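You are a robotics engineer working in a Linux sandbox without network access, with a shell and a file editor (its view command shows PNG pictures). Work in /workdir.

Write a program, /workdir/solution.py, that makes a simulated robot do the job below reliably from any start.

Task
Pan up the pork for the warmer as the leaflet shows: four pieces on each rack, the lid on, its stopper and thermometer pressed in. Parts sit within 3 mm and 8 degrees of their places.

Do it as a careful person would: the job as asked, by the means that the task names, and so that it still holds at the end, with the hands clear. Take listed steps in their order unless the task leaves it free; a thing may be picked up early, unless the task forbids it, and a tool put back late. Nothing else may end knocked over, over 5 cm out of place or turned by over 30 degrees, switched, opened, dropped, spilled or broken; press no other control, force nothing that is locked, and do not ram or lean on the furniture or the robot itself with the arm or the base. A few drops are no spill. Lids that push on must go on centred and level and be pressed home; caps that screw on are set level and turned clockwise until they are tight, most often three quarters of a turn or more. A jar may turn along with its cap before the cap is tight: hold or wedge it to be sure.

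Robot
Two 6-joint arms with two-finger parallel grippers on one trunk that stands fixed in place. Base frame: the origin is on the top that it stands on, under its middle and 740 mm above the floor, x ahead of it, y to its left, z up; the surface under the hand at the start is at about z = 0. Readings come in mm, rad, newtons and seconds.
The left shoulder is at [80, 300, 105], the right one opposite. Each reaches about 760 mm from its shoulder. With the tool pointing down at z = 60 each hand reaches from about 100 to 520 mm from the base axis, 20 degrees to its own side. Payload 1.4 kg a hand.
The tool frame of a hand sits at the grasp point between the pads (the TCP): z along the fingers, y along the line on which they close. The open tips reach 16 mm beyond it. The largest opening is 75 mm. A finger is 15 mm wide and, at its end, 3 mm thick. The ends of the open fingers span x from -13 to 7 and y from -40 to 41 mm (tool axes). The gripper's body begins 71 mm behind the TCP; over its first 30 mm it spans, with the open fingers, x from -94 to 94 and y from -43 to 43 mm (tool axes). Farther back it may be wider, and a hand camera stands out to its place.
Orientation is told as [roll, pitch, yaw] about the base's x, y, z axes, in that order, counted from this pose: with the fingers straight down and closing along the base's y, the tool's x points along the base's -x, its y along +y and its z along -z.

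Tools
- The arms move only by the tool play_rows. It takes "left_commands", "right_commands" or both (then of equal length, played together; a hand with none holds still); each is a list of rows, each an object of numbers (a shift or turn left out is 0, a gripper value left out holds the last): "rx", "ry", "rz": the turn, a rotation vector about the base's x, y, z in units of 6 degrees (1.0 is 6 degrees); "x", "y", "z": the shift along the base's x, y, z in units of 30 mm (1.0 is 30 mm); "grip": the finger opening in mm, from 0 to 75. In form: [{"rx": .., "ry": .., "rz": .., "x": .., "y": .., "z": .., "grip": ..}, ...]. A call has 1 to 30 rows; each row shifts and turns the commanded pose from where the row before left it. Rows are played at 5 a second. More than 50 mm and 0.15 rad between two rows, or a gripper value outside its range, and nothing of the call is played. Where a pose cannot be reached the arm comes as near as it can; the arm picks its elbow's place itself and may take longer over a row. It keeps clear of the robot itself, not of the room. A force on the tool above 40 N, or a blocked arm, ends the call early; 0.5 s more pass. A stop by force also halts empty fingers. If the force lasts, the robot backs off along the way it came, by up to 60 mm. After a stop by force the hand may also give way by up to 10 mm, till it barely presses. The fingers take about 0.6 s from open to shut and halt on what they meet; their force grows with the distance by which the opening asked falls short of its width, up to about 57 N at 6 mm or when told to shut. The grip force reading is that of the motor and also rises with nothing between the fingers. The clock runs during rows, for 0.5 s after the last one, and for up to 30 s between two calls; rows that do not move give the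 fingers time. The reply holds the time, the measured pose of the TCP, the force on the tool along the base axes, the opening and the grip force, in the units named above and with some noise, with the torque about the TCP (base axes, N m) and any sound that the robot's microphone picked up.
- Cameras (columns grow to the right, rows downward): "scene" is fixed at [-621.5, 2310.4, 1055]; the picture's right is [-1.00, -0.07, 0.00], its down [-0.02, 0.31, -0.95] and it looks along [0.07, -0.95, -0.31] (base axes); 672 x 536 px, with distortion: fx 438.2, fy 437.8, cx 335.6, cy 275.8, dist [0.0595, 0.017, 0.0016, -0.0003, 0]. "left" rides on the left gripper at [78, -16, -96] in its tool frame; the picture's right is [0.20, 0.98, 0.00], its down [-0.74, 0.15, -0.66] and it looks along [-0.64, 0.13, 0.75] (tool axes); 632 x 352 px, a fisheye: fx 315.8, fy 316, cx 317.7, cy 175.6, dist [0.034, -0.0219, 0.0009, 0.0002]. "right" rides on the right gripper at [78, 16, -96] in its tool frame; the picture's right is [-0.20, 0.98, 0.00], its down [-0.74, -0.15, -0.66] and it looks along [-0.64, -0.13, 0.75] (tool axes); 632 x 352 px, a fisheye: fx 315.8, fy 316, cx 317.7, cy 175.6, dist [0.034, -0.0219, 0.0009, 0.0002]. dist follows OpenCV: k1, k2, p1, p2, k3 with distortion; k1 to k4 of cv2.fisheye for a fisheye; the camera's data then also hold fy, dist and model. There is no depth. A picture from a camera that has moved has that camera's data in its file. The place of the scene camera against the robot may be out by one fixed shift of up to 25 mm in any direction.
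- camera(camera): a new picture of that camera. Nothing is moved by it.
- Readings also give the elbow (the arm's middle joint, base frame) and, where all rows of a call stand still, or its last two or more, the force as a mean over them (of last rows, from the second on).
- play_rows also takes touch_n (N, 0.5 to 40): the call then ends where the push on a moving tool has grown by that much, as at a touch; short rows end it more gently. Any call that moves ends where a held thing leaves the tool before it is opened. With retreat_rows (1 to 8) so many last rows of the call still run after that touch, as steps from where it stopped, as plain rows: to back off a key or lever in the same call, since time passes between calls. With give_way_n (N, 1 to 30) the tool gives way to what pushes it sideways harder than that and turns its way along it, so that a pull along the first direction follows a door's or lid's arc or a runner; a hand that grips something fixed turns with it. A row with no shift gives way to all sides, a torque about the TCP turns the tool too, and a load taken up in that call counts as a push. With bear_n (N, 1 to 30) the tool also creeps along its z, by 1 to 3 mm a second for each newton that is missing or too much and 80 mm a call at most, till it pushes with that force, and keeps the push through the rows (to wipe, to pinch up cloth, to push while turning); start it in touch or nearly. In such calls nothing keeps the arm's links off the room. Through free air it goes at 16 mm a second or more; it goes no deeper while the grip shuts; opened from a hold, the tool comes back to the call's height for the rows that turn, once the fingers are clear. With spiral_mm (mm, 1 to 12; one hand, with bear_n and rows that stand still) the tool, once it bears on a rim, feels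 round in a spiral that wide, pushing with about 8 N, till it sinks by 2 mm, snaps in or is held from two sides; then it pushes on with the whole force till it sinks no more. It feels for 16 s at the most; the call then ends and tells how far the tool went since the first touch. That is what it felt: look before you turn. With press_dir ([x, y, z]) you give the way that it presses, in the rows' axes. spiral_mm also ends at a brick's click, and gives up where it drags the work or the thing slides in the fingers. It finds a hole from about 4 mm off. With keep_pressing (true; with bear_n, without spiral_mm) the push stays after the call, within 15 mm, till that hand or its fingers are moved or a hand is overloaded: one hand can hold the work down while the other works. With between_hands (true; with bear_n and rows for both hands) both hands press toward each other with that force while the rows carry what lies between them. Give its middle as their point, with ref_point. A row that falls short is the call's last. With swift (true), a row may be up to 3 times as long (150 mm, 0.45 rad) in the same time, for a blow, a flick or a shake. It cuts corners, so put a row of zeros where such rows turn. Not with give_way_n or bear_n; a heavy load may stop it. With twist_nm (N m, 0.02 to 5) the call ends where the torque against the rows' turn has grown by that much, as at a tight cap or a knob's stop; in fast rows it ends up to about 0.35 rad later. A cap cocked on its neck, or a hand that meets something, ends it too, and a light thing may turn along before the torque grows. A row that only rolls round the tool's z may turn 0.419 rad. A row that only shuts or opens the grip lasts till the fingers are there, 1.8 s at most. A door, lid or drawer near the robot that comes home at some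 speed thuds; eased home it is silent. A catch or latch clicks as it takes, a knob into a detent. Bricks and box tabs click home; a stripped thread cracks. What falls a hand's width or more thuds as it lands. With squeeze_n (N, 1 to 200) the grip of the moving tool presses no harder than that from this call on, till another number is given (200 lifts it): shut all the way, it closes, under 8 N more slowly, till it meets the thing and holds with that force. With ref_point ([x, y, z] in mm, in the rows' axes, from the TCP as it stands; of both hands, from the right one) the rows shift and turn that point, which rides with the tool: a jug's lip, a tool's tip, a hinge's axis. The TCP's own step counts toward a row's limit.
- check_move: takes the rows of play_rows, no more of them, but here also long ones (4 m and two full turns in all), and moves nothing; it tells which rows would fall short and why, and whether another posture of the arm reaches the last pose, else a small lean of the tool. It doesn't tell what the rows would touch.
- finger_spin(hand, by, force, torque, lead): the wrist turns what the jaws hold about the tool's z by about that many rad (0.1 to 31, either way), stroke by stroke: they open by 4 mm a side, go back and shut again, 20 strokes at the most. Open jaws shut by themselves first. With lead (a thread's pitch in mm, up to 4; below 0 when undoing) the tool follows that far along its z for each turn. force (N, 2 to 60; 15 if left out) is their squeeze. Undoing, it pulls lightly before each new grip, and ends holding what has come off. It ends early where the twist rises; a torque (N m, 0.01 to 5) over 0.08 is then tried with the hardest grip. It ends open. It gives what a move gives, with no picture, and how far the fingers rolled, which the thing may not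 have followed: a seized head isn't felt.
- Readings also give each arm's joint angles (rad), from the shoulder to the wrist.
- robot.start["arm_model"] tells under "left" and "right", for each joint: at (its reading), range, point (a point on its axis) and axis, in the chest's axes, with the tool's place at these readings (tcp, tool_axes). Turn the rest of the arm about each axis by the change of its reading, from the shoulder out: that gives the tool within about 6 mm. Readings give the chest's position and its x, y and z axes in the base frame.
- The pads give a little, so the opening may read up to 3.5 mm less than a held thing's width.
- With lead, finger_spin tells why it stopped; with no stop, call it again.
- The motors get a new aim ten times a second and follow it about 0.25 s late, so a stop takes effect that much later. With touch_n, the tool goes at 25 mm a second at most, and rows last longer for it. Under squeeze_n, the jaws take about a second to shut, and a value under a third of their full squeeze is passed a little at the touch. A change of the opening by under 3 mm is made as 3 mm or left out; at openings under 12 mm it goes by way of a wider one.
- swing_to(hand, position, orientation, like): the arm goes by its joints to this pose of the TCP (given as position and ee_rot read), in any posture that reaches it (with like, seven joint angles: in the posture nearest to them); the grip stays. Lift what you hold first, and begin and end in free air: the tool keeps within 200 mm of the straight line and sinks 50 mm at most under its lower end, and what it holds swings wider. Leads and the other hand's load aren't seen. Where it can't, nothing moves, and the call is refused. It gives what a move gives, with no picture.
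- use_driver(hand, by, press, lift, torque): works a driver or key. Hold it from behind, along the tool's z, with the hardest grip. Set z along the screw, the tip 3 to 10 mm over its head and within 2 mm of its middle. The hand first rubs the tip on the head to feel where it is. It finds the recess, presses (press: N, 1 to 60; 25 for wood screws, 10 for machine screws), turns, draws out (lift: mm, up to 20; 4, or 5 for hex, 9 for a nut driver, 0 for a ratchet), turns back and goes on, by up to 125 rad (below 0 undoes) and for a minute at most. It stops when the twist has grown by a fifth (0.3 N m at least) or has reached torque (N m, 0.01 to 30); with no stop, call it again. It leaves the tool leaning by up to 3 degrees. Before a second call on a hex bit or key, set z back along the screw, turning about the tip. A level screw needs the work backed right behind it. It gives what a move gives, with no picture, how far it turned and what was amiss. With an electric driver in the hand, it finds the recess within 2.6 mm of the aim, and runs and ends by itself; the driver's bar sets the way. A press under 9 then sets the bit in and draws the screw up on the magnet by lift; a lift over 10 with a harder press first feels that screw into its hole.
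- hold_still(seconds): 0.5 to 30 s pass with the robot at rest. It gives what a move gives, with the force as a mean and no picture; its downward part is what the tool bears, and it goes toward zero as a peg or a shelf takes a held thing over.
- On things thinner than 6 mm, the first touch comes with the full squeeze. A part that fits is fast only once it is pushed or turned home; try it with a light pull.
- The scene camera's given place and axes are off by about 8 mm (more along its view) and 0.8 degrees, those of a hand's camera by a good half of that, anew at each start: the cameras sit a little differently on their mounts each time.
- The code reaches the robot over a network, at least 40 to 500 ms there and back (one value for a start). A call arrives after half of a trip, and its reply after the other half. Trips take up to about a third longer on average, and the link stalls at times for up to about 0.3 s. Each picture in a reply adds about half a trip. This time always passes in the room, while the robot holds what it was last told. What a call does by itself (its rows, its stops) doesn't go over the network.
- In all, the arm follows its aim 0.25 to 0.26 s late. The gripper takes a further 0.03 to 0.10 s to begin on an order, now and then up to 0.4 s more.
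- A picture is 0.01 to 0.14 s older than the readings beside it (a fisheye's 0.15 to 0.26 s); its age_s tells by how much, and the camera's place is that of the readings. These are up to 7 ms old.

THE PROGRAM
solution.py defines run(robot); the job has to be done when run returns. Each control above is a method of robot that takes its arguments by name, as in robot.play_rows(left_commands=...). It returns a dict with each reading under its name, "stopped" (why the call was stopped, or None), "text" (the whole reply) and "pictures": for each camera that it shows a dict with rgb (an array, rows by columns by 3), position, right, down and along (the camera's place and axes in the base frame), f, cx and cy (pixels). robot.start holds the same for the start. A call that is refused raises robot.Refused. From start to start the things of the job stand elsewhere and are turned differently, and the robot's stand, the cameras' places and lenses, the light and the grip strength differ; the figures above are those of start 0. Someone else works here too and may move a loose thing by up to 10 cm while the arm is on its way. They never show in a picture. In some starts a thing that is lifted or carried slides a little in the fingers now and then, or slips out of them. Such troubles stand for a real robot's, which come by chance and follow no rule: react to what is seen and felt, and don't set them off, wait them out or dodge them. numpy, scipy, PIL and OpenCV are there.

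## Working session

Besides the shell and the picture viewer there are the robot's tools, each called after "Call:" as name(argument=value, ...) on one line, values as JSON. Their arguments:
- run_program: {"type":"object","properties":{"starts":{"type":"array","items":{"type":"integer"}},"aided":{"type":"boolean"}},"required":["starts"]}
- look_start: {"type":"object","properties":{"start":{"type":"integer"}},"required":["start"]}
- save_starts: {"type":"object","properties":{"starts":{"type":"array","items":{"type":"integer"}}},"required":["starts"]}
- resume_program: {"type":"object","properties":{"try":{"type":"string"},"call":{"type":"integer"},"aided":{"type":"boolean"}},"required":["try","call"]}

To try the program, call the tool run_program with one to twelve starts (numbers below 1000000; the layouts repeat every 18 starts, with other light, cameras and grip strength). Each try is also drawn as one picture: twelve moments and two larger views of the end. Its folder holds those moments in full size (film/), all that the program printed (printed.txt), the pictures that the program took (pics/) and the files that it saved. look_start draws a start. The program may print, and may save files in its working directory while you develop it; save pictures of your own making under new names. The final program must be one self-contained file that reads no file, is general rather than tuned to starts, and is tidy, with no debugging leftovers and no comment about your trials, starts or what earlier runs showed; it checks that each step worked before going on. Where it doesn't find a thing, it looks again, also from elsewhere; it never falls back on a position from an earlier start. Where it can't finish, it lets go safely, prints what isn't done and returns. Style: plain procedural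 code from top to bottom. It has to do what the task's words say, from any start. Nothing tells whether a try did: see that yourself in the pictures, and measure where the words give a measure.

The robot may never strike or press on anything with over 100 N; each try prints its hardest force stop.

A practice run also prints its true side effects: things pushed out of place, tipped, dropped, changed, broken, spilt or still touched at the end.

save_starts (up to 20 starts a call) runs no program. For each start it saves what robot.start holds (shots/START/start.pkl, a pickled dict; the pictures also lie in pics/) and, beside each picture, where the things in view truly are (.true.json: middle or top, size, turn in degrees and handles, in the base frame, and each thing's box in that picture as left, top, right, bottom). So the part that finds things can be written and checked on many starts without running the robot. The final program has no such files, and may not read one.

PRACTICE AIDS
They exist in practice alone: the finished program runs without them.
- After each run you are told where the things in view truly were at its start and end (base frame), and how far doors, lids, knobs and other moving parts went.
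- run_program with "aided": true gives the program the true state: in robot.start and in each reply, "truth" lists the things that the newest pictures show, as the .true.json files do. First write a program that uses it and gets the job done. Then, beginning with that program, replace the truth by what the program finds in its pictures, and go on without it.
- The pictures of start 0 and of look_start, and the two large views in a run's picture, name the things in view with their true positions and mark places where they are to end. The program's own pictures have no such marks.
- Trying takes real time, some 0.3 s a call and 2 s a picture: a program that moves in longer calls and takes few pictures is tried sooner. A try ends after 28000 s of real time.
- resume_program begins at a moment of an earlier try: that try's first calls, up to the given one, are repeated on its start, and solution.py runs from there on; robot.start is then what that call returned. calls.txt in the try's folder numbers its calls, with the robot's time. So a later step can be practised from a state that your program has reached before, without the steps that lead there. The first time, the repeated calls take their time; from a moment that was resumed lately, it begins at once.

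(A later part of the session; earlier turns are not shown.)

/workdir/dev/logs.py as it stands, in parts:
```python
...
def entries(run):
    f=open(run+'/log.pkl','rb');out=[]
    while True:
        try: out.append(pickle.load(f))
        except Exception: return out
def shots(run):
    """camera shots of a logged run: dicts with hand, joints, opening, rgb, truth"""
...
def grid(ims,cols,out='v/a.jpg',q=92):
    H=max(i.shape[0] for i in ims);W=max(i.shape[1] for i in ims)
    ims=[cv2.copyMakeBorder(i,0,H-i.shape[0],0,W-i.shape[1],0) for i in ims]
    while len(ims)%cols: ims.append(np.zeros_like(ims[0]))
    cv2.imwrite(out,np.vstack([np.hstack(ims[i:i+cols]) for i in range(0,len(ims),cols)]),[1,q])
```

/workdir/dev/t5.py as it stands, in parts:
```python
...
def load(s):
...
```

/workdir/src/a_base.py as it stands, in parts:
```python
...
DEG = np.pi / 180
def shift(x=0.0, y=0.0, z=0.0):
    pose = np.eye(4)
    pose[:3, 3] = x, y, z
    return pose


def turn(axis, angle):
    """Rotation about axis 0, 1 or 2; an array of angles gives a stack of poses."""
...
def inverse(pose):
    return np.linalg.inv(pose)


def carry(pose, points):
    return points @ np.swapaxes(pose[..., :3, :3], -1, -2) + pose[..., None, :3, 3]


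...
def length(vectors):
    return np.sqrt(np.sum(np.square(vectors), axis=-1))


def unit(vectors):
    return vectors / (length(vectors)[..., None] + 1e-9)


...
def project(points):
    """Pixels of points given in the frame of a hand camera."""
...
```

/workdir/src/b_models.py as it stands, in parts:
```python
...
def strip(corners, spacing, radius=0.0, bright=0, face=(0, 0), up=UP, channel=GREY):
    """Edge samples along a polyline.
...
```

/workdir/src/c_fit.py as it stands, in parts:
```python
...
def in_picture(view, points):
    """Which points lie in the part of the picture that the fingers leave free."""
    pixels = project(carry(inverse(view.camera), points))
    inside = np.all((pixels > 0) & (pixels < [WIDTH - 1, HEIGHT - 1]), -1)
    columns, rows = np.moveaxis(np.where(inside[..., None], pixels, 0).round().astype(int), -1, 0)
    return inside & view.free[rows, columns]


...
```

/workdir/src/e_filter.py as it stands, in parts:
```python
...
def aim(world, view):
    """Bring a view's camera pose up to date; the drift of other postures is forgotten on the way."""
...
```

```bash
cd /workdir; grep -n "PLAN\|PLACED\|TEXT\|REFUSED" runs/007_start9/dev.txt | cut -c1-200; echo; tail -32 runs/007_start9/dev.txt | cut -c1-220
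```

```text
19:[42 75s] PLAN left low rack 2 [200. 378.   0.] -> [208.  43.   2.]  cost 0.3 lean 0 tilt -0 cpu 39
33:[68 139s] PLACED low rack [0.2 1.9 0.2] TRUE off [-1. -0.] z [4.0, 45.0] yaw -0 tilt 0
34:[68 139s] PLAN right pork 10 [ 262. -196.   19.] -> [207.   3.  13.]  cost 0.7 lean 1 tilt 1 cpu 40
49:[98 182s] PLACED pork [ 7.5  0.7 11.9] TRUE off [ 1. -0.] z [13.0, 53.0] yaw 1 tilt 0
50:[98 182s] PLAN left pork 10 [200.   4.  12.] -> [207.   3.  13.]  cost 1.4 lean 2 tilt -1 cpu 41
65:[126 222s] PLACED pork [ 8.8  1.3 12.5] TRUE off [ 3. -1.] z [13.0, 53.0] yaw 1 tilt 0
66:[126 222s] PLAN left pork 10 [199.   6.  14.] -> [207.   3.  13.]  cost 1.9 lean 8 tilt 1 cpu 42
80:[154 256s] PLACED pork [1.1 0.6 1.5] TRUE off [ 0.1 -4.1] z [13.0, 53.0] yaw -0 tilt 0
81:[154 256s] PLAN right pork 8 [ 359. -377.   18.] -> [210.  82.  13.]  cost 1.0 lean 19 tilt 3 cpu 43
95:[183 299s] PLACED pork [1.4 0.9 0.7] TRUE off [-1.9 -3.1] z [13.0, 53.0] yaw 0 tilt 0
96:[183 299s] PLAN right pork 14 [ 232. -321.   18.] -> [205. -61.  13.]  cost 1.2 lean 1 tilt -0 cpu 45
110:[205 330s] PLACED pork [1.2 0.  1.8] TRUE off [-0.3 -0.9] z [13.0, 53.0] yaw -0 tilt 0
111:[205 330s] PLAN left pork 7 [376. -70.  -0.] -> [211. 148.  13.]  cost 2.1 lean 31 tilt -1 cpu 46
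126:[235 379s] PLACED pork [1.1 2.1 1.3] TRUE off [0.1 8.2] z [13.0, 53.0] yaw 3 tilt 0
127:[235 379s] PLAN left tall rack 3 [477. 419.   0.] -> [208.  42.   1.]  cost 0.8 lean 16 tilt -0 cpu 47
131:[241 389s] PLAN left tall rack 3 [478. 418.   0.] -> [208.  42.   1.]  cost 0.8 lean 16 tilt 0 cpu 47
135:[247 397s] PLAN left tall rack 3 [478. 418.  -0.] -> [208.  42.   1.]  cost 0.8 lean 16 tilt 0 cpu 47
139:[253 405s] PLAN left tall rack 3 [478. 419.  -0.] -> [208.  42.   1.]  cost 0.8 lean 16 tilt 0 cpu 48
143:[259 412s] PLAN left tall rack 3 [478. 419.  -0.] -> [208.  42.   1.]  cost 0.8 lean 16 tilt 0 cpu 48
147:[265 420s] PLAN left tall rack 3 [478. 419.  -0.] -> [208.  42.   1.]  cost 0.8 lean 16 tilt 0 cpu 49
151:[271 428s] PLAN left tall rack 3 [478. 419.  -0.] -> [208.  42.   1.]  cost 0.8 lean 16 tilt 0 cpu 49
155:[277 436s] PLAN left tall rack 3 [479. 419.  -0.] -> [208.  42.   1.]  cost 0.8 lean 16 tilt 0 cpu 49

[237 383s]   look tal:1.0/0.60/2 lea:0.5/0.57/2 | ('tall rack', np.True_, 'err [-0.2 -1.  -0.3] yaw -0.5 tilt 0/0')
[240 387s]   FOLLOW tall rack 3 False [0. 0. 0.] err [-0.3 -1.1 -0.3] yaw -0.5 tilt 0/0
[240 387s]   look tal!:0.9/0.42/2 lea:0.5/0.58/2 | ('tall rack', False, 'err [-0.3 -1.1 -0.3] yaw -0.5 tilt 0/0')
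[241 389s] PLAN left tall rack 3 [478. 418.   0.] -> [208.  42.   1.]  cost 0.8 lean 16 tilt 0 cpu 47
[243 390s]   look tal:0.9/0.63/1 lea:0.5/0.63/2 | ('tall rack', np.True_, 'err [-0.3 -1.  -0.3] yaw -0.4 tilt 0/0')
[246 395s]   FOLLOW tall rack 3 False [0. 0. 0.] err [-0.3 -1.  -0.3] yaw -0.4 tilt 0/0
[246 395s]   look tal!:0.9/0.40/1 lea:0.5/0.57/2 | ('tall rack', False, 'err [-0.3 -1.  -0.3] yaw -0.4 tilt 0/0')
[247 397s] PLAN left tall rack 3 [478. 418.  -0.] -> [208.  42.   1.]  cost 0.8 lean 16 tilt 0 cpu 47
[249 398s]   look tal:0.9/0.63/1 lea:0.5/0.63/2 | ('tall rack', np.True_, 'err [-0.1 -0.9 -0.3] yaw -0.5 tilt 0/0')
[252 402s]   FOLLOW tall rack 3 False [0. 0. 0.] err [-0.  -1.  -0.4] yaw -0.5 tilt 0/0
[252 402s]   look tal!:0.9/0.41/0 lea:0.5/0.56/1 | ('tall rack', False, 'err [-0.  -1.  -0.4] yaw -0.5 tilt 0/0')
[253 405s] PLAN left tall rack 3 [478. 419.  -0.] -> [208.  42.   1.]  cost 0.8 lean 16 tilt 0 cpu 48
[255 406s]   look tal:0.9/0.63/0 lea:0.5/0.61/2 | ('tall rack', np.True_, 'err [-0.1 -1.3 -0.4] yaw -0.4 tilt 0/0')
[258 410s]   FOLLOW tall rack 3 False [0. 0. 0.] err [-0.1 -1.4 -0.3] yaw -0.5 tilt 0/0
[258 410s]   look tal!:0.9/0.41/3 lea:0.5/0.57/1 | ('tall rack', False, 'err [-0.1 -1.4 -0.3] yaw -0.5 tilt 0/0')
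[259 412s] PLAN left tall rack 3 [478. 419.  -0.] -> [208.  42.   1.]  cost 0.8 lean 16 tilt 0 cpu 48
[261 414s]   look tal:0.9/0.63/0 lea:0.5/0.63/1 | ('tall rack', np.True_, 'err [-0.1 -1.3 -0.4] yaw -0.4 tilt 0/0')
[264 418s]   FOLLOW tall rack 3 False [0. 0. 0.] err [-0.1 -1.3 -0.4] yaw -0.4 tilt 0/0
[264 418s]   look tal!:0.9/0.39/1 lea:0.5/0.57/2 | ('tall rack', False, 'err [-0.1 -1.3 -0.4] yaw -0.4 tilt 0/0')
[265 420s] PLAN left tall rack 3 [478. 419.  -0.] -> [208.  42.   1.]  cost 0.8 lean 16 tilt 0 cpu 49
[267 422s]   look tal:0.9/0.63/0 lea:0.5/0.63/2 | ('tall rack', np.True_, 'err [ 0.1 -1.6 -0.4] yaw -0.4 tilt 0/0')
[270 426s]   FOLLOW tall rack 3 False [0. 0. 0.] err [ 0.1 -1.7 -0.4] yaw -0.4 tilt 0/0
[270 426s]   look tal!:0.9/0.39/2 lea:0.5/0.58/1 | ('tall rack', False, 'err [ 0.1 -1.7 -0.4] yaw -0.4 tilt 0/0')
[271 428s] PLAN left tall rack 3 [478. 419.  -0.] -> [208.  42.   1.]  cost 0.8 lean 16 tilt 0 cpu 49
[273 429s]   look tal:0.9/0.63/0 lea:0.5/0.60/2 | ('tall rack', np.True_, 'err [-0.2 -1.8 -0.4] yaw -0.4 tilt 0/0')
[276 434s]   FOLLOW tall rack 3 False [0. 0. 0.] err [-0.2 -1.8 -0.4] yaw -0.4 tilt 0/0
[276 434s]   look tal!:0.9/0.41/3 lea:0.5/0.59/1 | ('tall rack', False, 'err [-0.2 -1.8 -0.4] yaw -0.4 tilt 0/0')
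[277 436s] PLAN left tall rack 3 [479. 419.  -0.] -> [208.  42.   1.]  cost 0.8 lean 16 tilt 0 cpu 49
[279 437s]   look tal:0.9/0.64/0 lea:0.5/0.62/2 | ('tall rack', np.True_, 'err [-0.1 -1.7 -0.4] yaw -0.5 tilt 0/0')
[282 441s]   FOLLOW tall rack 3 False [0. 0. 0.] err [-0.1 -1.7 -0.4] yaw -0.5 tilt 0/0
[282 441s]   look tal!:0.9/0.40/1 lea:0.5/0.56/1 | ('tall rack', False, 'err [-0.1 -1.7 -0.4] yaw -0.5 tilt 0/0')
[284 447s] END real 874 s, cpu 50 s
```

```bash
cd /workdir; grep -n "PLAN\|PLACED\|TEXT\|REFUSED" runs/007_start15/dev.txt | cut -c1-200; echo; tail -18 runs/007_start15/dev.txt | cut -c1-260; cat dev/logs.py dev/lib.py
```

```text
19:[42 71s] PLAN left low rack 2 [118. 568.  -0.] -> [320. 237.   2.]  cost 0.0 lean 0 tilt -0 cpu 39
34:[67 137s] PLACED low rack [0.2 2.  0.1] TRUE off [0. 0.] z [4.0, 45.0] yaw 0 tilt 0
35:[67 137s] PLAN left pork 12 [176. -32.  19.] -> [319. 197.  13.]  cost 0.7 lean 8 tilt 1 cpu 41
38:[69 142s] PLAN left pork 12 [168. -31.  18.] -> [319. 197.  14.]  cost 0.9 lean 6 tilt 1 cpu 41
53:[97 178s] PLACED pork [1.7 0.  2.4] TRUE off [2.  5.2] z [13.0, 53.0] yaw 0 tilt 0
54:[97 178s] PLAN left pork 7 [357.  21.  19.] -> [320. 277.  13.]  cost 0.7 lean 7 tilt -0 cpu 43
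70:[123 211s] PLACED pork [1.1 0.3 1.8] TRUE off [-0.   0.7] z [13.0, 53.0] yaw -1 tilt 0
71:[123 211s] PLAN left pork 13 [357. -56.  18.] -> [319. 132.  13.]  cost 1.6 lean 26 tilt 3 cpu 45
86:[152 247s] PLACED pork [2.7 0.  0.3] TRUE off [-1.7  6.2] z [13.0, 53.0] yaw 0 tilt 0
87:[152 247s] PLAN left pork 7 [323. 276.   9.] -> [320. 277.  13.]  cost 1.7 lean 9 tilt -1 cpu 46
101:[178 278s] PLACED pork [2.  0.4 1.7] TRUE off [ 0.  -0.1] z [13.0, 53.0] yaw 0 tilt 0
102:[178 278s] PLAN left pork 13 [321. 137.  17.] -> [318. 132.  13.]  cost 1.8 lean 8 tilt -1 cpu 47
118:[208 312s] PLACED pork [1.  0.8 1.4] TRUE off [-0.7  2.7] z [13.0, 53.0] yaw -1 tilt 0
119:[208 312s] PLAN left pork 12 [320. 195.  14.] -> [318. 197.  13.]  cost 1.2 lean 8 tilt 1 cpu 48
122:[210 313s] PLAN left pork 12 [314. 196.  16.] -> [318. 196.  13.]  cost 1.2 lean 7 tilt 1 cpu 49
136:[239 347s] PLACED pork [0.6 0.3 1.4] TRUE off [1.  5.4] z [13.0, 53.0] yaw -0 tilt 0
137:[239 347s] PLAN left pork 13 [316. 135.  16.] -> [317. 132.  13.]  cost 1.4 lean 9 tilt 1 cpu 49
152:[264 376s] PLACED pork [1.3 0.9 1.8] TRUE off [1.3 4. ] z [13.0, 53.0] yaw -0 tilt 0
153:[264 376s] PLAN left pork 11 [ 355. -133.   17.] -> [321. 341.  13.]  cost 2.4 lean 39 tilt 3 cpu 51
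170:[290 410s] PLACED pork [0.4 0.  0.2] TRUE off [ 0.7 -0.1] z [13.0, 53.0] yaw -0 tilt 0
171:[290 410s] PLAN left tall rack 3 [436. 608.   0.] -> [319. 236.   2.]  cost 0.4 lean 24 tilt 0 cpu 52
186:[318 445s] PLACED tall rack [1.3 0.9 0.1] TRUE off [0. 2.] z [4.0, 97.0] yaw 0 tilt 0
187:[318 445s] PLAN right pork 8 [ 577. -179.   -1.] -> [314. 132.  65.]  cost 2.6 lean 36 tilt 1 cpu 53
192:[330 466s]   TEXT stopped in row 5 (right hand): the held thing left the tool; the commanded pose is now the measured one | ["right joints allow a turn about the tool's z of: [2.793, -1.396]", 'st

[328 461s]   settle 4 [-1.1 -1.1  0.3] [-0.4  0.6 -0.6] 0.2 deg [-2.7, 0.2, -0.2]
[329 463s]   grip (0, 5.5) 43.7 3.3
[330 466s]   TEXT stopped in row 5 (right hand): the held thing left the tool; the commanded pose is now the measured one | ["right joints allow a turn about the tool's z of: [2.793, -1.396]", 'stopped in row 5 (right hand): the held thing left the tool; the c
[330 466s] RECOVER (most recent call last):
  File "solution.py", line 1431, in fill
    if take(world, plan):
       ~~~~^^^^^^^^^^^^^
  File "solution.py", line 1348, in take
    slide(world, arm, shift(*plan.lift) @ tool_pose(arm), 12)
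    ~~~~~^^^^^^^^^^^^^^^^^^^^^^^^^^^^^^^^^^^^^^^^^^^^^^^^^^^^
  File "solution.py", line 1000, in slide
    play(world, arm, shares[:, None] * step, **options)
    ~~~~^^^^^^^^^^^^^^^^^^^^^^^^^^^^^^^^^^^^^^^^^^^^^^^
  File "solution.py", line 964, in play
    raise Setback(f"the {arm.hand} arm was stopped: {reply['stopped']}")
<run_path>.Setback: the right arm was stopped: stopped in row 5 (right hand): the held thing left the tool; the commanded pose is now the measured one

[330 466s] END real 955 s, cpu 54 s
import pickle,glob,numpy as np,cv2,os,json
np.set_printoptions(precision=2,suppress=True,linewidth=200)
def entries(run):
    f=open(run+'/log.pkl','rb');out=[]
    while True:
        try: out.append(pickle.load(f))
        except Exception: return out
def shots(run):
    """camera shots of a logged run: dicts with hand, joints, opening, rgb, truth"""
    out=[];L=entries(run);files=sorted(f for f in glob.glob(run+'/pics/*t.png') if '/000_' not in f);k=0
    for n,name,args,d in L:
        if 'left_position' in d: prev=d
        if name=='camera':
            h=args['camera']
            if h=='scene': continue
            out.append(dict(hand=h,joints=np.delete(prev[h+'_joint angles'],2),opening=prev[h+'_grip_width'],rgb=cv2.imread(files[k])[...,::-1].copy(),truth=d.get('truth',[]),n=n,file=files[k],prev=prev));k+=1
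    return out
def truth(run):
    """union of all true things seen early in the run"""
    T=[]
    for n,name,args,d in entries(run):
        for t in d.get('truth',[]):
            if not any(t['name']==u['name'] and (t['name']!='pork piece' or np.hypot(*(np.array(t['centre'][:2])-u['centre'][:2]))<25) for u in T): T.append(t)
    return T
def grid(ims,cols,out='v/a.jpg',q=92):
    H=max(i.shape[0] for i in ims);W=max(i.shape[1] for i in ims)
    ims=[cv2.copyMakeBorder(i,0,H-i.shape[0],0,W-i.shape[1],0) for i in ims]
    while len(ims)%cols: ims.append(np.zeros_like(ims[0]))
    cv2.imwrite(out,np.vstack([np.hstack(ims[i:i+cols]) for i in range(0,len(ims),cols)]),[1,q])
import glob as _g
for _f in sorted(_g.glob('/workdir/src/[a-y]_*.py')): exec(compile(open(_f).read(),_f,'exec'))
from logs import *
def show(rgb,sets,camera,sc=2,gamma=.6):
    im=cv2.resize((255*(rgb[...,::-1]/255)**gamma).astype(np.uint8),None,fx=sc,fy=sc,interpolation=cv2.INTER_CUBIC)
    for P,good in sets:
        for u,g in zip(project(carry(inverse(camera),P[:,:3])),np.broadcast_to(good,len(P))):
            cv2.circle(im,tuple(np.round(((u+.5)*sc-.5)*8).astype(int).tolist()),8,(0,255,0) if g>.4 else (255,0,255),-1,cv2.LINE_AA,3)
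    return im
def grey(rgb): return cv2.GaussianBlur(np.log(rgb.astype(np.float32).mean(2)+12),(0,0),.7)
def bundle(items,build,G,sig,iters=(2.,1.5,1.,.8,.7),prior=None,verbose=True):
    """items: records with view,pose,spread,key; refine shape parameters G with a free pose per item"""
    keys=[k for k in G if sig.get(k,sig.get('*'))];G=dict(G);G0=dict(G);S=np.array([sig.get(k,sig.get('*')) for k in keys])
    for it in items: it.pose0=it.pose.copy()
    for width in iters:
        H=np.diag(1/S**2.);g=-np.array([G[k]-G0[k] for k in keys])/S**2.;back=[];sc=[];cache={}
        for it in items:
            if it.key not in cache:
                E0=build(G,it.key);D=[]
                for k in keys:
                    E=build({**G,k:G[k]+1e-3},it.key);D.append((E[:,:3]-E0[:,:3])/1e-3 if len(E)==len(E0) else E0[:,:3]*0)
                cache[it.key]=E0,np.array(D)
            E0,D=cache[it.key];E=edges_of(Record(edges=E0,bodies=[]),it.pose,it.view.camera);seen=in_sight(it.view,E,getattr(it,'screens',()))
            if seen.sum()<12: continue
            st,J=profiles(it.view,E[seen],it.pose[:3,3],np.ceil(3*width));off,wt=peaks(st)
            b=wt*np.exp(-.5*(off/width)**2);tot=b.sum(1);tr=tot/(tot+.15);y=(b*off).sum(1)/(tot+1e-9);it.edges=E[seen];it.found=b.max(1);it.seen=seen;sc.append(it.found.mean())
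            K=np.einsum('kni,ni->nk',D[:,seen]@it.pose[:3,:3].T,J[:,:3]);F=np.linalg.inv(it.spread)
            A=np.linalg.inv(F+J.T@(J*tr[:,None]));B=J.T@(K*tr[:,None]);a=J.T@(tr*y)-F@difference(it.pose,it.pose0)
            H+=K.T@(K*tr[:,None])-B.T@A@B;g+=K.T@(tr*y)-B.T@A@a;back.append((it,A,B,a))
        d=np.linalg.solve(H,g)*1.3
        for k,v in zip(keys,d): G[k]+=v
        for it,A,B,a in back: it.pose=nudge(it.pose,A@(a*1.3-B@d))
        if verbose: print(width,np.mean(sc).round(3),end='; ')
    print({k:round(float(G[k]),2) for k in G});return G
```

```bash
cd /workdir; ls runs/007_start4 runs/007_start4/film start0 start0/pics; ls runs/007_start4/pics | wc -l; cat runs/007_start4/printed.txt | head -60 | cut -c1-250
```

```text
runs/007_start4:
calls.txt
dev.txt
film
film.png
log.pkl
pics
printed.txt
solution.py

runs/007_start4/film:
00_0s.png
01_22s.png
02_51s.png
03_71s.png
04_128s.png
05_152s.png
06_190s.png
07_225s.png
08_282s.png
09_334s.png
10_412s.png
11_472s.png

start0:
pics

start0/pics:
000_left.json
000_left.png
000_right.json
000_right.png
000_scene.json
000_scene.png
132
setback: the fingers closed to 35 mm on the pork
```

View /workdir/runs/007_start4/film.png

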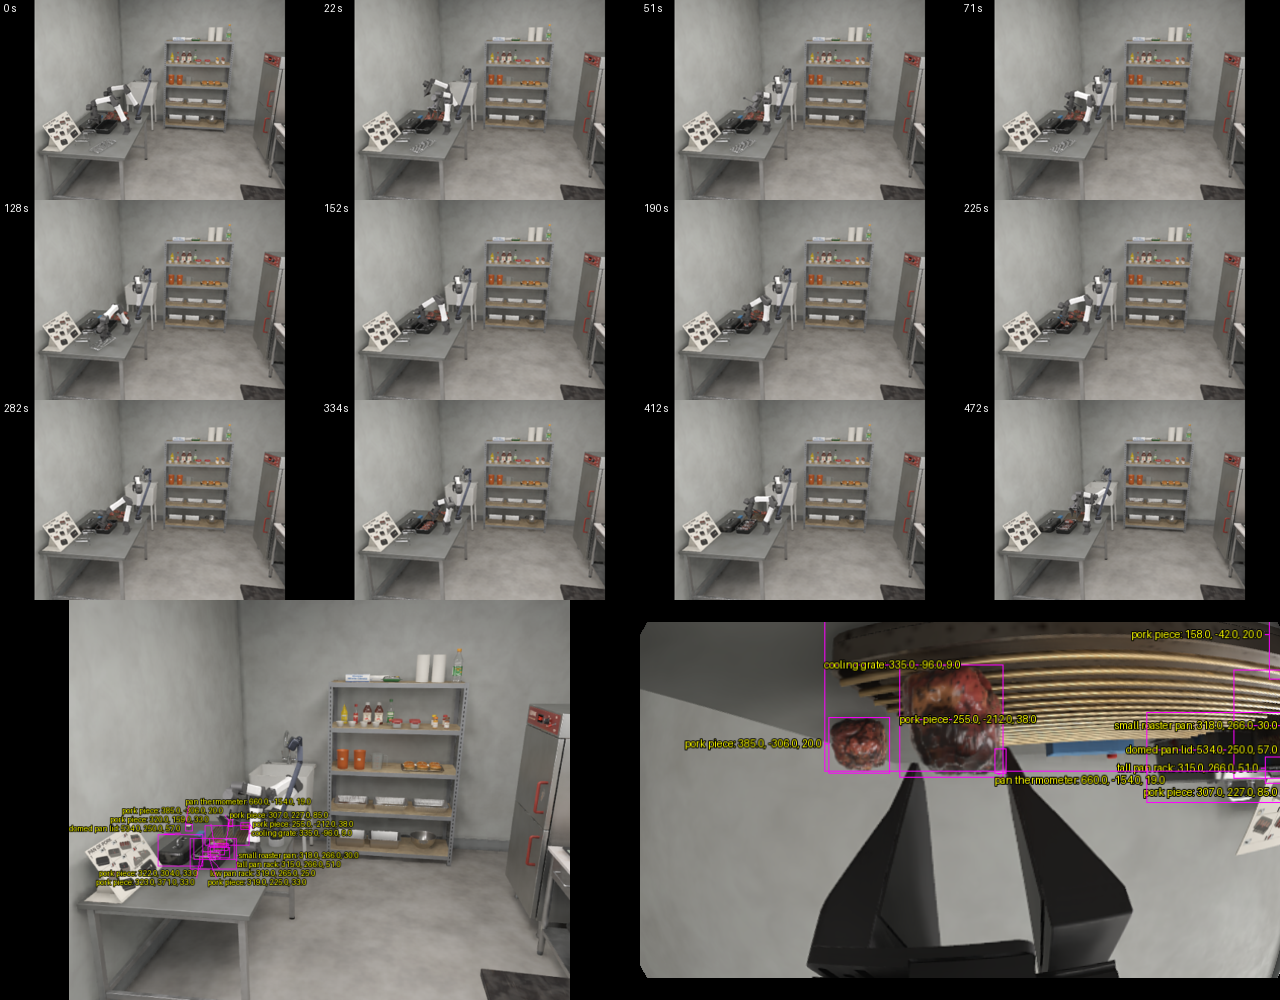

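```bash
cd /workdir; cat > dev/r.py <<'E'
import sys; sys.path.insert(0,'dev')
from logs import *
L=entries('runs/'+sys.argv[1]); a,b=int(sys.argv[2]),int(sys.argv[3])
for n,name,args,d in L:
    if a<=n<=b:
        h='left' if 'left_commands' in args or args.get('camera')=='left' else 'right'
        rows=args.get(h+'_commands',[])
        tot=np.sum([[r.get(k,0) for k in 'xyz'] for r in rows],0)*30 if rows else ''
        print(n,name,h,len(rows),tot,{k:v for k,v in args.items() if 'commands' not in k},d.get(h+'_position',''),d.get(h+'_wrist_force',''),d.get(h+'_grip_width',''),d.get(h+'_grip_force',''), d.get(h+'_joint angles','') if len(sys.argv)>4 else '')
        t=[l for l in d.get('text','').split('\n') if not l.startswith(('left_','right_','chest','clock','left joints','right joints')) and l.strip()]
        if t and name!='camera': print('    ',t)
E
python3 dev/r.py 007_start4 261 271 j
```

```text
261 play_rows left 12 [-132.09  294.45  138.65] {} [122.5, 526.1, 274.4] [0.6, -0.8, -1.5] 56.5 0.0 [-1.3, -0.3, 0.0, 1.496, 1.401, 1.573, 0.002]
262 play_rows right 15 [  47.95  331.35 -196.26] {} [168.2, -192.3, 77.8] [-1.4, -0.3, 0.0] 56.0 0.0 [1.452, -0.805, 0.0, 2.601, 1.119, 2.407, 1.311]
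263 camera right 0  {'camera': 'right'}     
264 play_rows right 5 [46.23 -2.51 -6.51] {} [211.7, -196.1, 74.0] [0.2, -0.1, 5.8] 56.0 0.1 [1.096, -0.876, 0.0, 2.684, 0.757, 2.295, 0.763]
     ["right hand out of reach, approached as far as the arm can: row 5 (row 5: the arm would meet the robot's body; short by 4.0 mm and 0.0 rad)"]
265 play_rows right 6 [ 28.63  -1.36 -20.31] {'touch_n': 20} [211.8, -196.6, 73.7] [-0.2, -0.5, 5.0] 56.0 0.0 [1.093, -0.873, 0.0, 2.684, 0.759, 2.295, 0.763]
     ["right hand out of reach, approached as far as the arm can: row 1 (row 1: the arm would meet the robot's body; short by 4.0 mm and 0.0 rad)"]
266 camera right 0  {'camera': 'right'}     
267 play_rows right 4 [ 29.45  -1.11 -21.32] {} [211.8, -196.6, 73.7] [-1.0, -0.8, 4.4] 56.0 0.1 [1.093, -0.873, 0.0, 2.684, 0.759, 2.295, 0.763]
     ["right hand out of reach, approached as far as the arm can: row 1 (row 1: the arm would meet the robot's body; short by 6.0 mm and 0.0 rad)"]
268 play_rows right 4 [ 29.45  -1.11 -21.32] {} [211.8, -196.6, 73.7] [-1.1, -0.4, 4.5] 56.0 0.1 [1.093, -0.873, 0.0, 2.684, 0.759, 2.295, 0.763]
     ["right hand out of reach, approached as far as the arm can: row 1 (row 1: the arm would meet the robot's body; short by 6.0 mm and 0.0 rad)"]
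269 play_rows right 4 [ 29.45  -1.11 -21.32] {} [211.8, -196.6, 73.7] [-1.0, -1.1, 4.8] 56.0 0.1 [1.093, -0.873, 0.0, 2.684, 0.759, 2.295, 0.763]
     ["right hand out of reach, approached as far as the arm can: row 1 (row 1: the arm would meet the robot's body; short by 6.0 mm and 0.0 rad)"]
270 play_rows right 4 [ 29.45  -1.11 -21.32] {} [211.8, -196.6, 73.7] [-0.8, -1.1, 5.2] 56.0 0.1 [1.093, -0.873, 0.0, 2.684, 0.759, 2.295, 0.763]
     ["right hand out of reach, approached as far as the arm can: row 1 (row 1: the arm would meet the robot's body; short by 6.0 mm and 0.0 rad)"]
271 play_rows right 1 [0. 0. 0.] {'squeeze_n': 5.5} [213.5, -195.6, 74.7] [-1.9, -0.4, 2.8] 35.1 4.6 [1.087, -0.874, 0.0, 2.684, 0.745, 2.295, 0.763]
```

```bash
cd /workdir; cat > dev/v.py <<'E'
import sys; sys.path.insert(0,'dev')
from logs import *
S={s['n']:s for s in shots('runs/'+sys.argv[1])}
ims=[]
for n in sys.argv[2:]:
    im=(255*(S[int(n)]['rgb'][...,::-1]/255)**.65).astype(np.uint8); cv2.putText(im,n,(5,345),0,.7,(0,255,255),2); ims.append(im)
grid(ims,min(len(ims),3 if len(ims)>4 else 2))
E
python3 dev/v.py 007_start4 97 100 108 111 123 181 238 244 260
```

```text
(no output)
```

View /workdir/v/a.jpg

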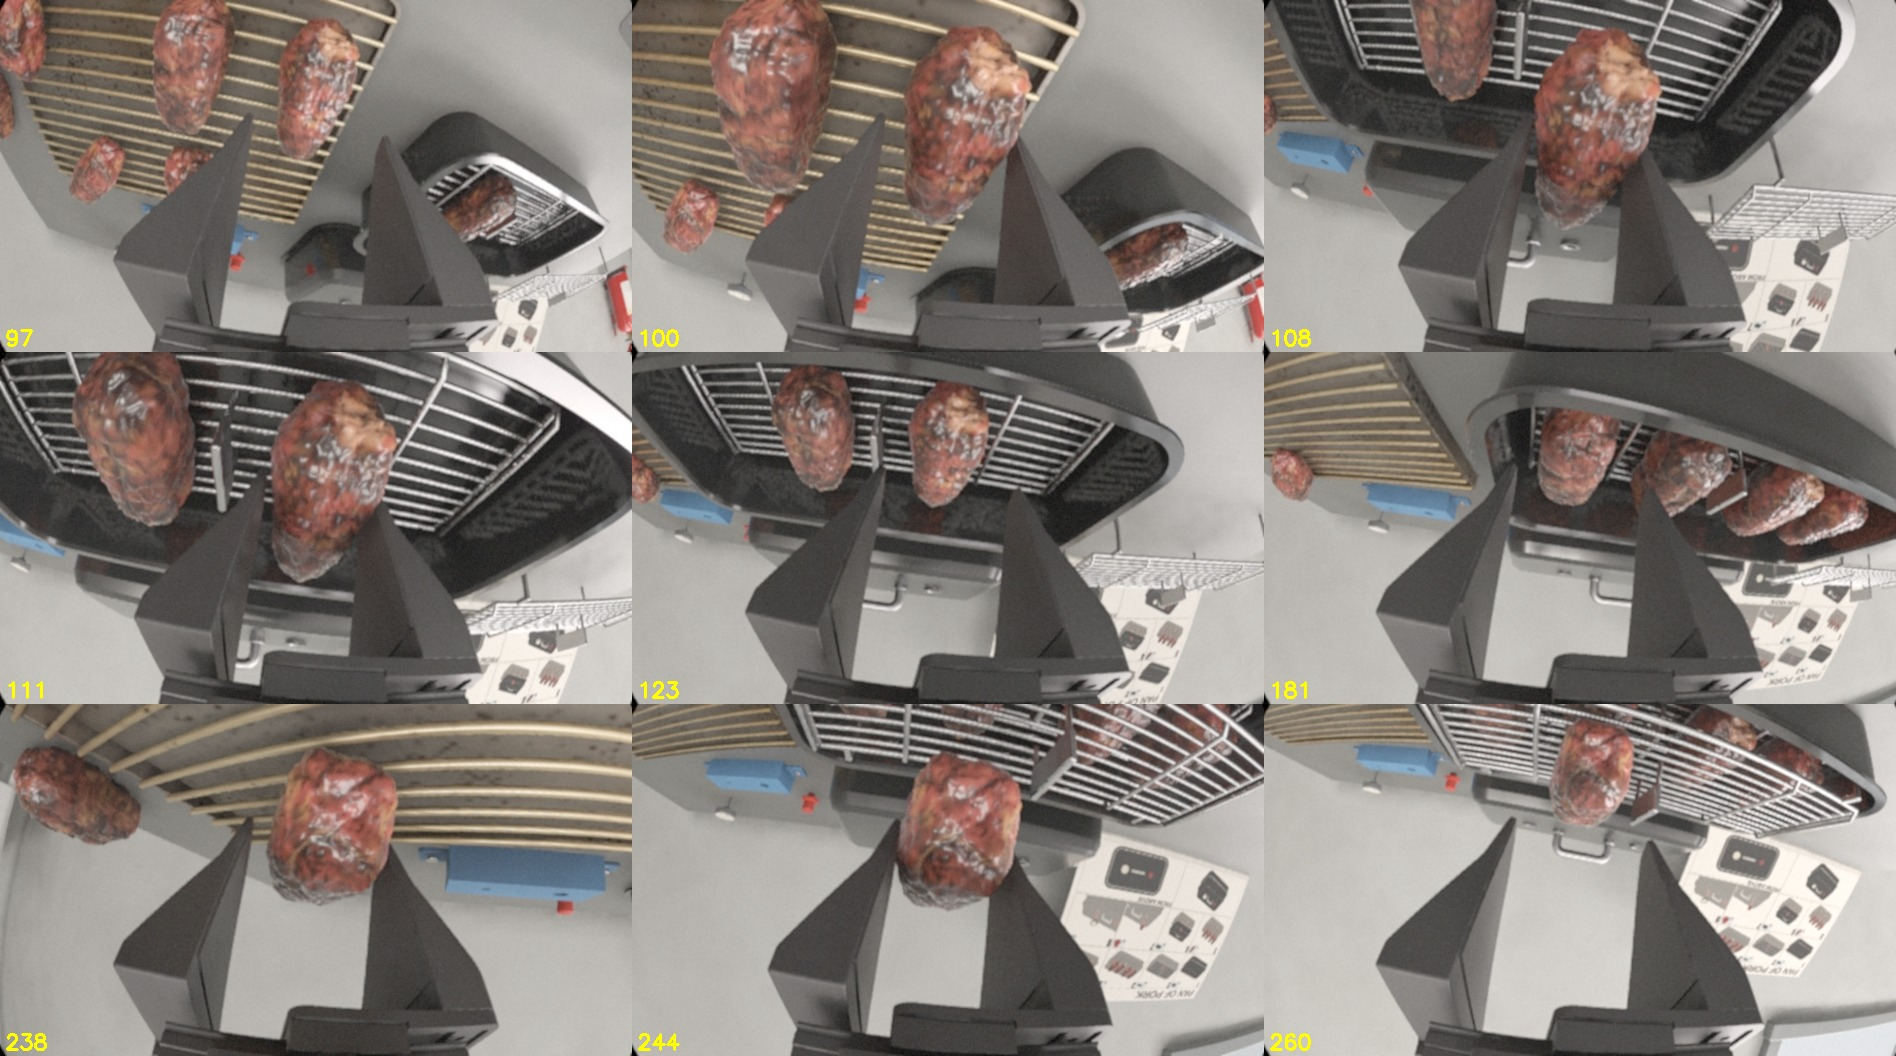

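```bash
cd /workdir; cat dev/t5.py dev/t7.py; sed -n 1,37p dev/t1.py; python3 - <<'E'
import json
d=json.load(open('/workdir/shots/4/pics/000_right.true.json')) if False else None
import glob
f=glob.glob('/workdir/shots/4/**/*.true.json',recursive=True); print(f)
for t in json.load(open(f[0]))[:3] if isinstance(json.load(open(f[0])),list) else [json.load(open(f[0]))]: print(str(t)[:600])
E
```

```text
from t1 import *
def load(s):
    run=f'runs/006_start{s}';w,V=replay(run);T=truth(run)
    arms,things,w.spread=pickle.load(open(f'/tmp/world{s}.pkl','rb'))
    for h in arms: vars(w.arms[h]).update(vars(arms[h]))
    K={k.name:k for k in WANTED}
    for t in things: t.kind=K[t.kind.name]
    w.things=things
    A=[];B=[]
    for t in w.things:
        if t.pose is not None and t.kind in(PAN,GRATE,LOW_RACK,TALL_RACK,LID): A.append(t.pose[:2,3]);B.append([u for u in T if u['name']==NAME[t.kind.name]][0]['centre'][:2])
    A=np.array(A);B=np.array(B);a=A-A.mean(0);b=B-B.mean(0);th=np.arctan2((a[:,0]*b[:,1]-a[:,1]*b[:,0]).sum(),(a*b).sum());G=shift(*B.mean(0))@turn(2,th)@shift(*-A.mean(0))
    return w,V,T,G
def red(rgb,sig):
    logs = np.log(cv2.GaussianBlur(np.float32(rgb), (0, 0), sig) + 12)
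    r = logs @ np.float32([1, -1.6, 0.6]);return r-np.median(r[np.abs(r - np.percentile(r[::5], 30)) < 0.1])
if __name__=='__main__':
  opts={'old':lambda rgb:1.5*np.clip(red(rgb,.7),.02,.28),
   'a':lambda rgb:4*np.clip(red(rgb,1.),.07,.2),
   'b':lambda rgb:cv2.GaussianBlur(cv2.medianBlur(5*np.clip(red(rgb,.7),.08,.18),5),(0,0),.7),
   'c':lambda rgb:cv2.GaussianBlur(cv2.medianBlur(4*np.clip(red(rgb,.7),.08,.24),5),(0,0),.7)}
  R={k:[] for k in opts};S={k:[] for k in opts}
  for s in (0,2,3,5,14,17):
    w,V,T,G=load(s);P=[t for t in w.things if t.kind is PORK];U=[u for u in T if 'pork' in u['name']]
    if s==0: print([u['size'] for u in U])
    for t,u in zip(P,U): forget(w,t,inverse(G)@shift(*u['centre'][:2],u['centre'][2]-20)@turn(2,u['yaw']*DEG),doubt(PORK))
    m=remember(w)
    for k,f in opts.items():
        for v in V: v.images[1]=f(v.rgb)
        for t,u in zip(P,U):
            if u['tilt']>2: continue
            recall(w,m);p0=t.pose.copy();t.kind.needed=.25
            fs=[observe(w,v,t) for v in sorted(V,key=lambda v:length(v.camera[:3,3]-t.pose[:3,3])) if length(v.camera[:3,3]-t.pose[:3,3])<680]
            S[k]+=[f.score for f in fs if f.share>.5];d=difference(t.pose,p0);R[k].append(np.r_[p0[:3,:3].T@d[:3],d[5]/DEG])
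  for k in opts: print(k,np.percentile(S[k],[5,25,50,75]),np.mean(R[k],0),np.std(R[k],0),np.abs(R[k]).max(0))
from t5 import *
ims=[]
for kind in (STOPPER,THERMOMETER):
  got=[]
  for s in (1,2,5,6,9,12,16,17,7):
    w,V,T,G=load(s);t=[t for t in w.things if t.kind is kind][0]
    if s==1: print([u for u in T if u['name']==NAME[kind.name]])
    for v in V:
        aim(w,v);e=edges_of(t.kind,t.pose,v.camera);k=in_sight(v,e,*blinds(w,t));ray=middle(kind,t.pose)-v.camera[:3,3]
        if k.mean()>.9:
            c=project(carry(inverse(v.camera),middle(kind,t.pose)[None]))[0]
            got.append((length(ray)/np.hypot(*unit(ray)[:2]),v,c,length(ray),unit(ray)[2]))
  got.sort(key=lambda g:g[0])
  for _,v,c,d,z in got[:5]:
    n=int(70*316/d);im=cv2.resize(cv2.getRectSubPix(v.rgb[...,::-1].copy(),(n,n),tuple(map(float,c))),(380,380),interpolation=cv2.INTER_CUBIC);ims.append(im);print(round(d),round(np.arcsin(-z)/DEG),end='; ')
grid(ims,5)
# offline survey test on logged runs
from lib import *
import lib,sys,time
NAME={'pan':'small roaster pan','low rack':'low pan rack','tall rack':'tall pan rack','lid':'domed pan lid','grate':'cooling grate','pork':'pork piece','stopper':'vent stopper','thermometer':'pan thermometer','leaflet':'leaflet'}
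def replay(run):
    L=entries(run);S={v['n']:v for v in shots(run)}
    rob=Record(start=L[0][3]);w=new_world(rob);V=[]
    for n,name,a,d in L[1:]:
        if 'left_position' in d: note(w,d)
        if n in S:
            rob.camera=lambda camera:{'pictures':{camera:{'rgb':S[n]['rgb']}}};arm=w.arms[S[n]['hand']];v=take_view(w,arm);v.n=n;v.rgb=S[n]['rgb'];V.append(v)
            if arm.opening>70: f=find_camera_mount(arm,v);v.mount=(round(f.score,2),round(f.surprise))
    return w,V
def compare(w,T,verbose=True):
    A=[];B=[]
    for t in w.things:
        if t.pose is not None and t.kind in(PAN,GRATE,LOW_RACK,TALL_RACK,LID): A.append(t.pose[:2,3]);B.append([u for u in T if u['name']==NAME[t.kind.name]][0]['centre'][:2])
    A=np.array(A);B=np.array(B);a=A-A.mean(0);b=B-B.mean(0);th=np.arctan2((a[:,0]*b[:,1]-a[:,1]*b[:,0]).sum(),(a*b).sum());G=shift(*B.mean(0))@turn(2,th)@shift(*-A.mean(0))
    out=f'gauge {(B-A).mean(0)} {th/DEG:.1f} |'
    for t in w.things:
        if t.pose is None: out+=f' MISSING {t.kind.name} |';continue
        if t.kind is HOLDER: continue
        p=G@t.pose;c=middle(t.kind,p);us=[u for u in T if u['name']==NAME[t.kind.name]]
        if not us: out+=f' notruth {t.kind.name} {c} |';continue
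        u=min(us,key=lambda u:length(c-u['centre']));e=c-u['centre'];dy=((heading(p)/DEG-u['yaw']+90)%180-90)*(t.kind.period>0)
        bad=np.abs(e).max()>(3 if t.kind is not LEAFLET else 10) or abs(dy)>4
        if bad or verbose: out+=f" {t.kind.name[:4]} {e.round(1)} {dy:.1f}{' t%d/%d'%(u['tilt'],np.arcsin(p[2,0])/DEG) if t.kind is PORK else ''}{' BAD' if bad else ''} |"
    return out
if __name__=='__main__':
  for s in sys.argv[1:]:
    run=f'runs/006_start{s}';t0=time.time();w,V=replay(run);T=truth(run)
    for k in WANTED: add_thing(w,k)
    t1=time.time();calibrate(w,V);t2=time.time()
    big=[t for t in w.things if t.kind.name not in SMALL];identify(w,V,big,sight_table(w,V,big));t3=time.time()
    small=[t for t in w.things if t.kind.name in SMALL];identify(w,V,small,sight_table(w,V,small));t4=time.time()
    print(s,np.diff([t0,t1,t2,t3,t4]).round(),compare(w,T,len(sys.argv)==2));print('   mounts',[v.mount for v in V if hasattr(v,'mount')])
    pickle.dump((w.arms,w.things,w.spread),open(f'/tmp/world{s}.pkl','wb'))
['/workdir/shots/4/pics/000_scene.true.json', '/workdir/shots/4/pics/000_right.true.json', '/workdir/shots/4/pics/000_left.true.json']
{'time_s': 0.0, 'things': [{'name': 'small roaster pan', 'centre': [318.0, 266.0, 30.0], 'size': [316.0, 184.0, 60.0], 'yaw': -92.0, 'tilt': 0, 'foot_top_z': [0.0, 60.0], 'box': [162, 319, 224, 360]}, {'name': 'low pan rack', 'centre': [205.0, 690.0, 21.0], 'size': [272.0, 125.0, 41.0], 'yaw': -110.0, 'tilt': 0, 'foot_top_z': [0.0, 41.0], 'box': [146, 371, 219, 411]}, {'name': 'tall pan rack', 'centre': [432.0, 593.0, 47.0], 'size': [272.0, 152.0, 93.0], 'yaw': -82.0, 'tilt': 0, 'foot_top_z': [0.0, 93.0], 'box': [107, 347, 165, 391]}, {'name': 'pork piece', 'centre': [256.0, 10.0, 38.0], 'size
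```

```bash
cd /workdir; ls /tmp/world*.pkl; cat > dev/u1.py <<'E'
from t5 import *
ims=[]
for s in (0,2,5):
    w,V,T,G=load(s);U=[u for u in T if 'pork' in u['name']]
    for u in U:
        p=inverse(G)@shift(*u['centre'])@turn(2,u['yaw']*DEG);best=None
        for v in V:
            aim(w,v);ray=v.camera[:3,3]-p[:3,3]
            if in_picture(v,carry(p,np.array([[-58,0,0],[58,0,0],[0,28,0],[0,-28,0.]]))).all():
                c=length(ray)/unit(ray)[2]**3
                if best is None or c<best[0]: best=(c,v,ray)
        _,v,ray=best;aim(w,v)
        x,y=np.meshgrid(np.arange(-65,65,.3),np.arange(35,-35,-.3));pts=carry(p,np.stack([x,y,0*x],-1).reshape(-1,3))
        px=np.float32(project(carry(inverse(v.camera),pts))).reshape(*x.shape,2)
        im=(255*(cv2.remap(v.rgb[...,::-1].copy(),px,None,cv2.INTER_CUBIC)/255)**.65).astype(np.uint8)
        for a in(-50.5,50.5): cv2.line(im,(int((a+65)/.3),0),(int((a+65)/.3),300),(0,255,0))
        for a in(-22,22): cv2.line(im,(0,int((a+35)/.3)),(500,int((a+35)/.3)),(0,255,0))
        cv2.putText(im,str((p[:3,:3].T@ray).round()),(3,20),0,.6,(0,255,255),2);ims.append(im)
grid(ims,4)
E
OMP_NUM_THREADS=1 python3 dev/u1.py
```

```text
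/tmp/world0.pkl
/tmp/world1.pkl
/tmp/world12.pkl
/tmp/world14.pkl
/tmp/world16.pkl
/tmp/world17.pkl
/tmp/world2.pkl
/tmp/world3.pkl
/tmp/world5.pkl
/tmp/world6.pkl
/tmp/world7.pkl
/tmp/world9.pkl
```

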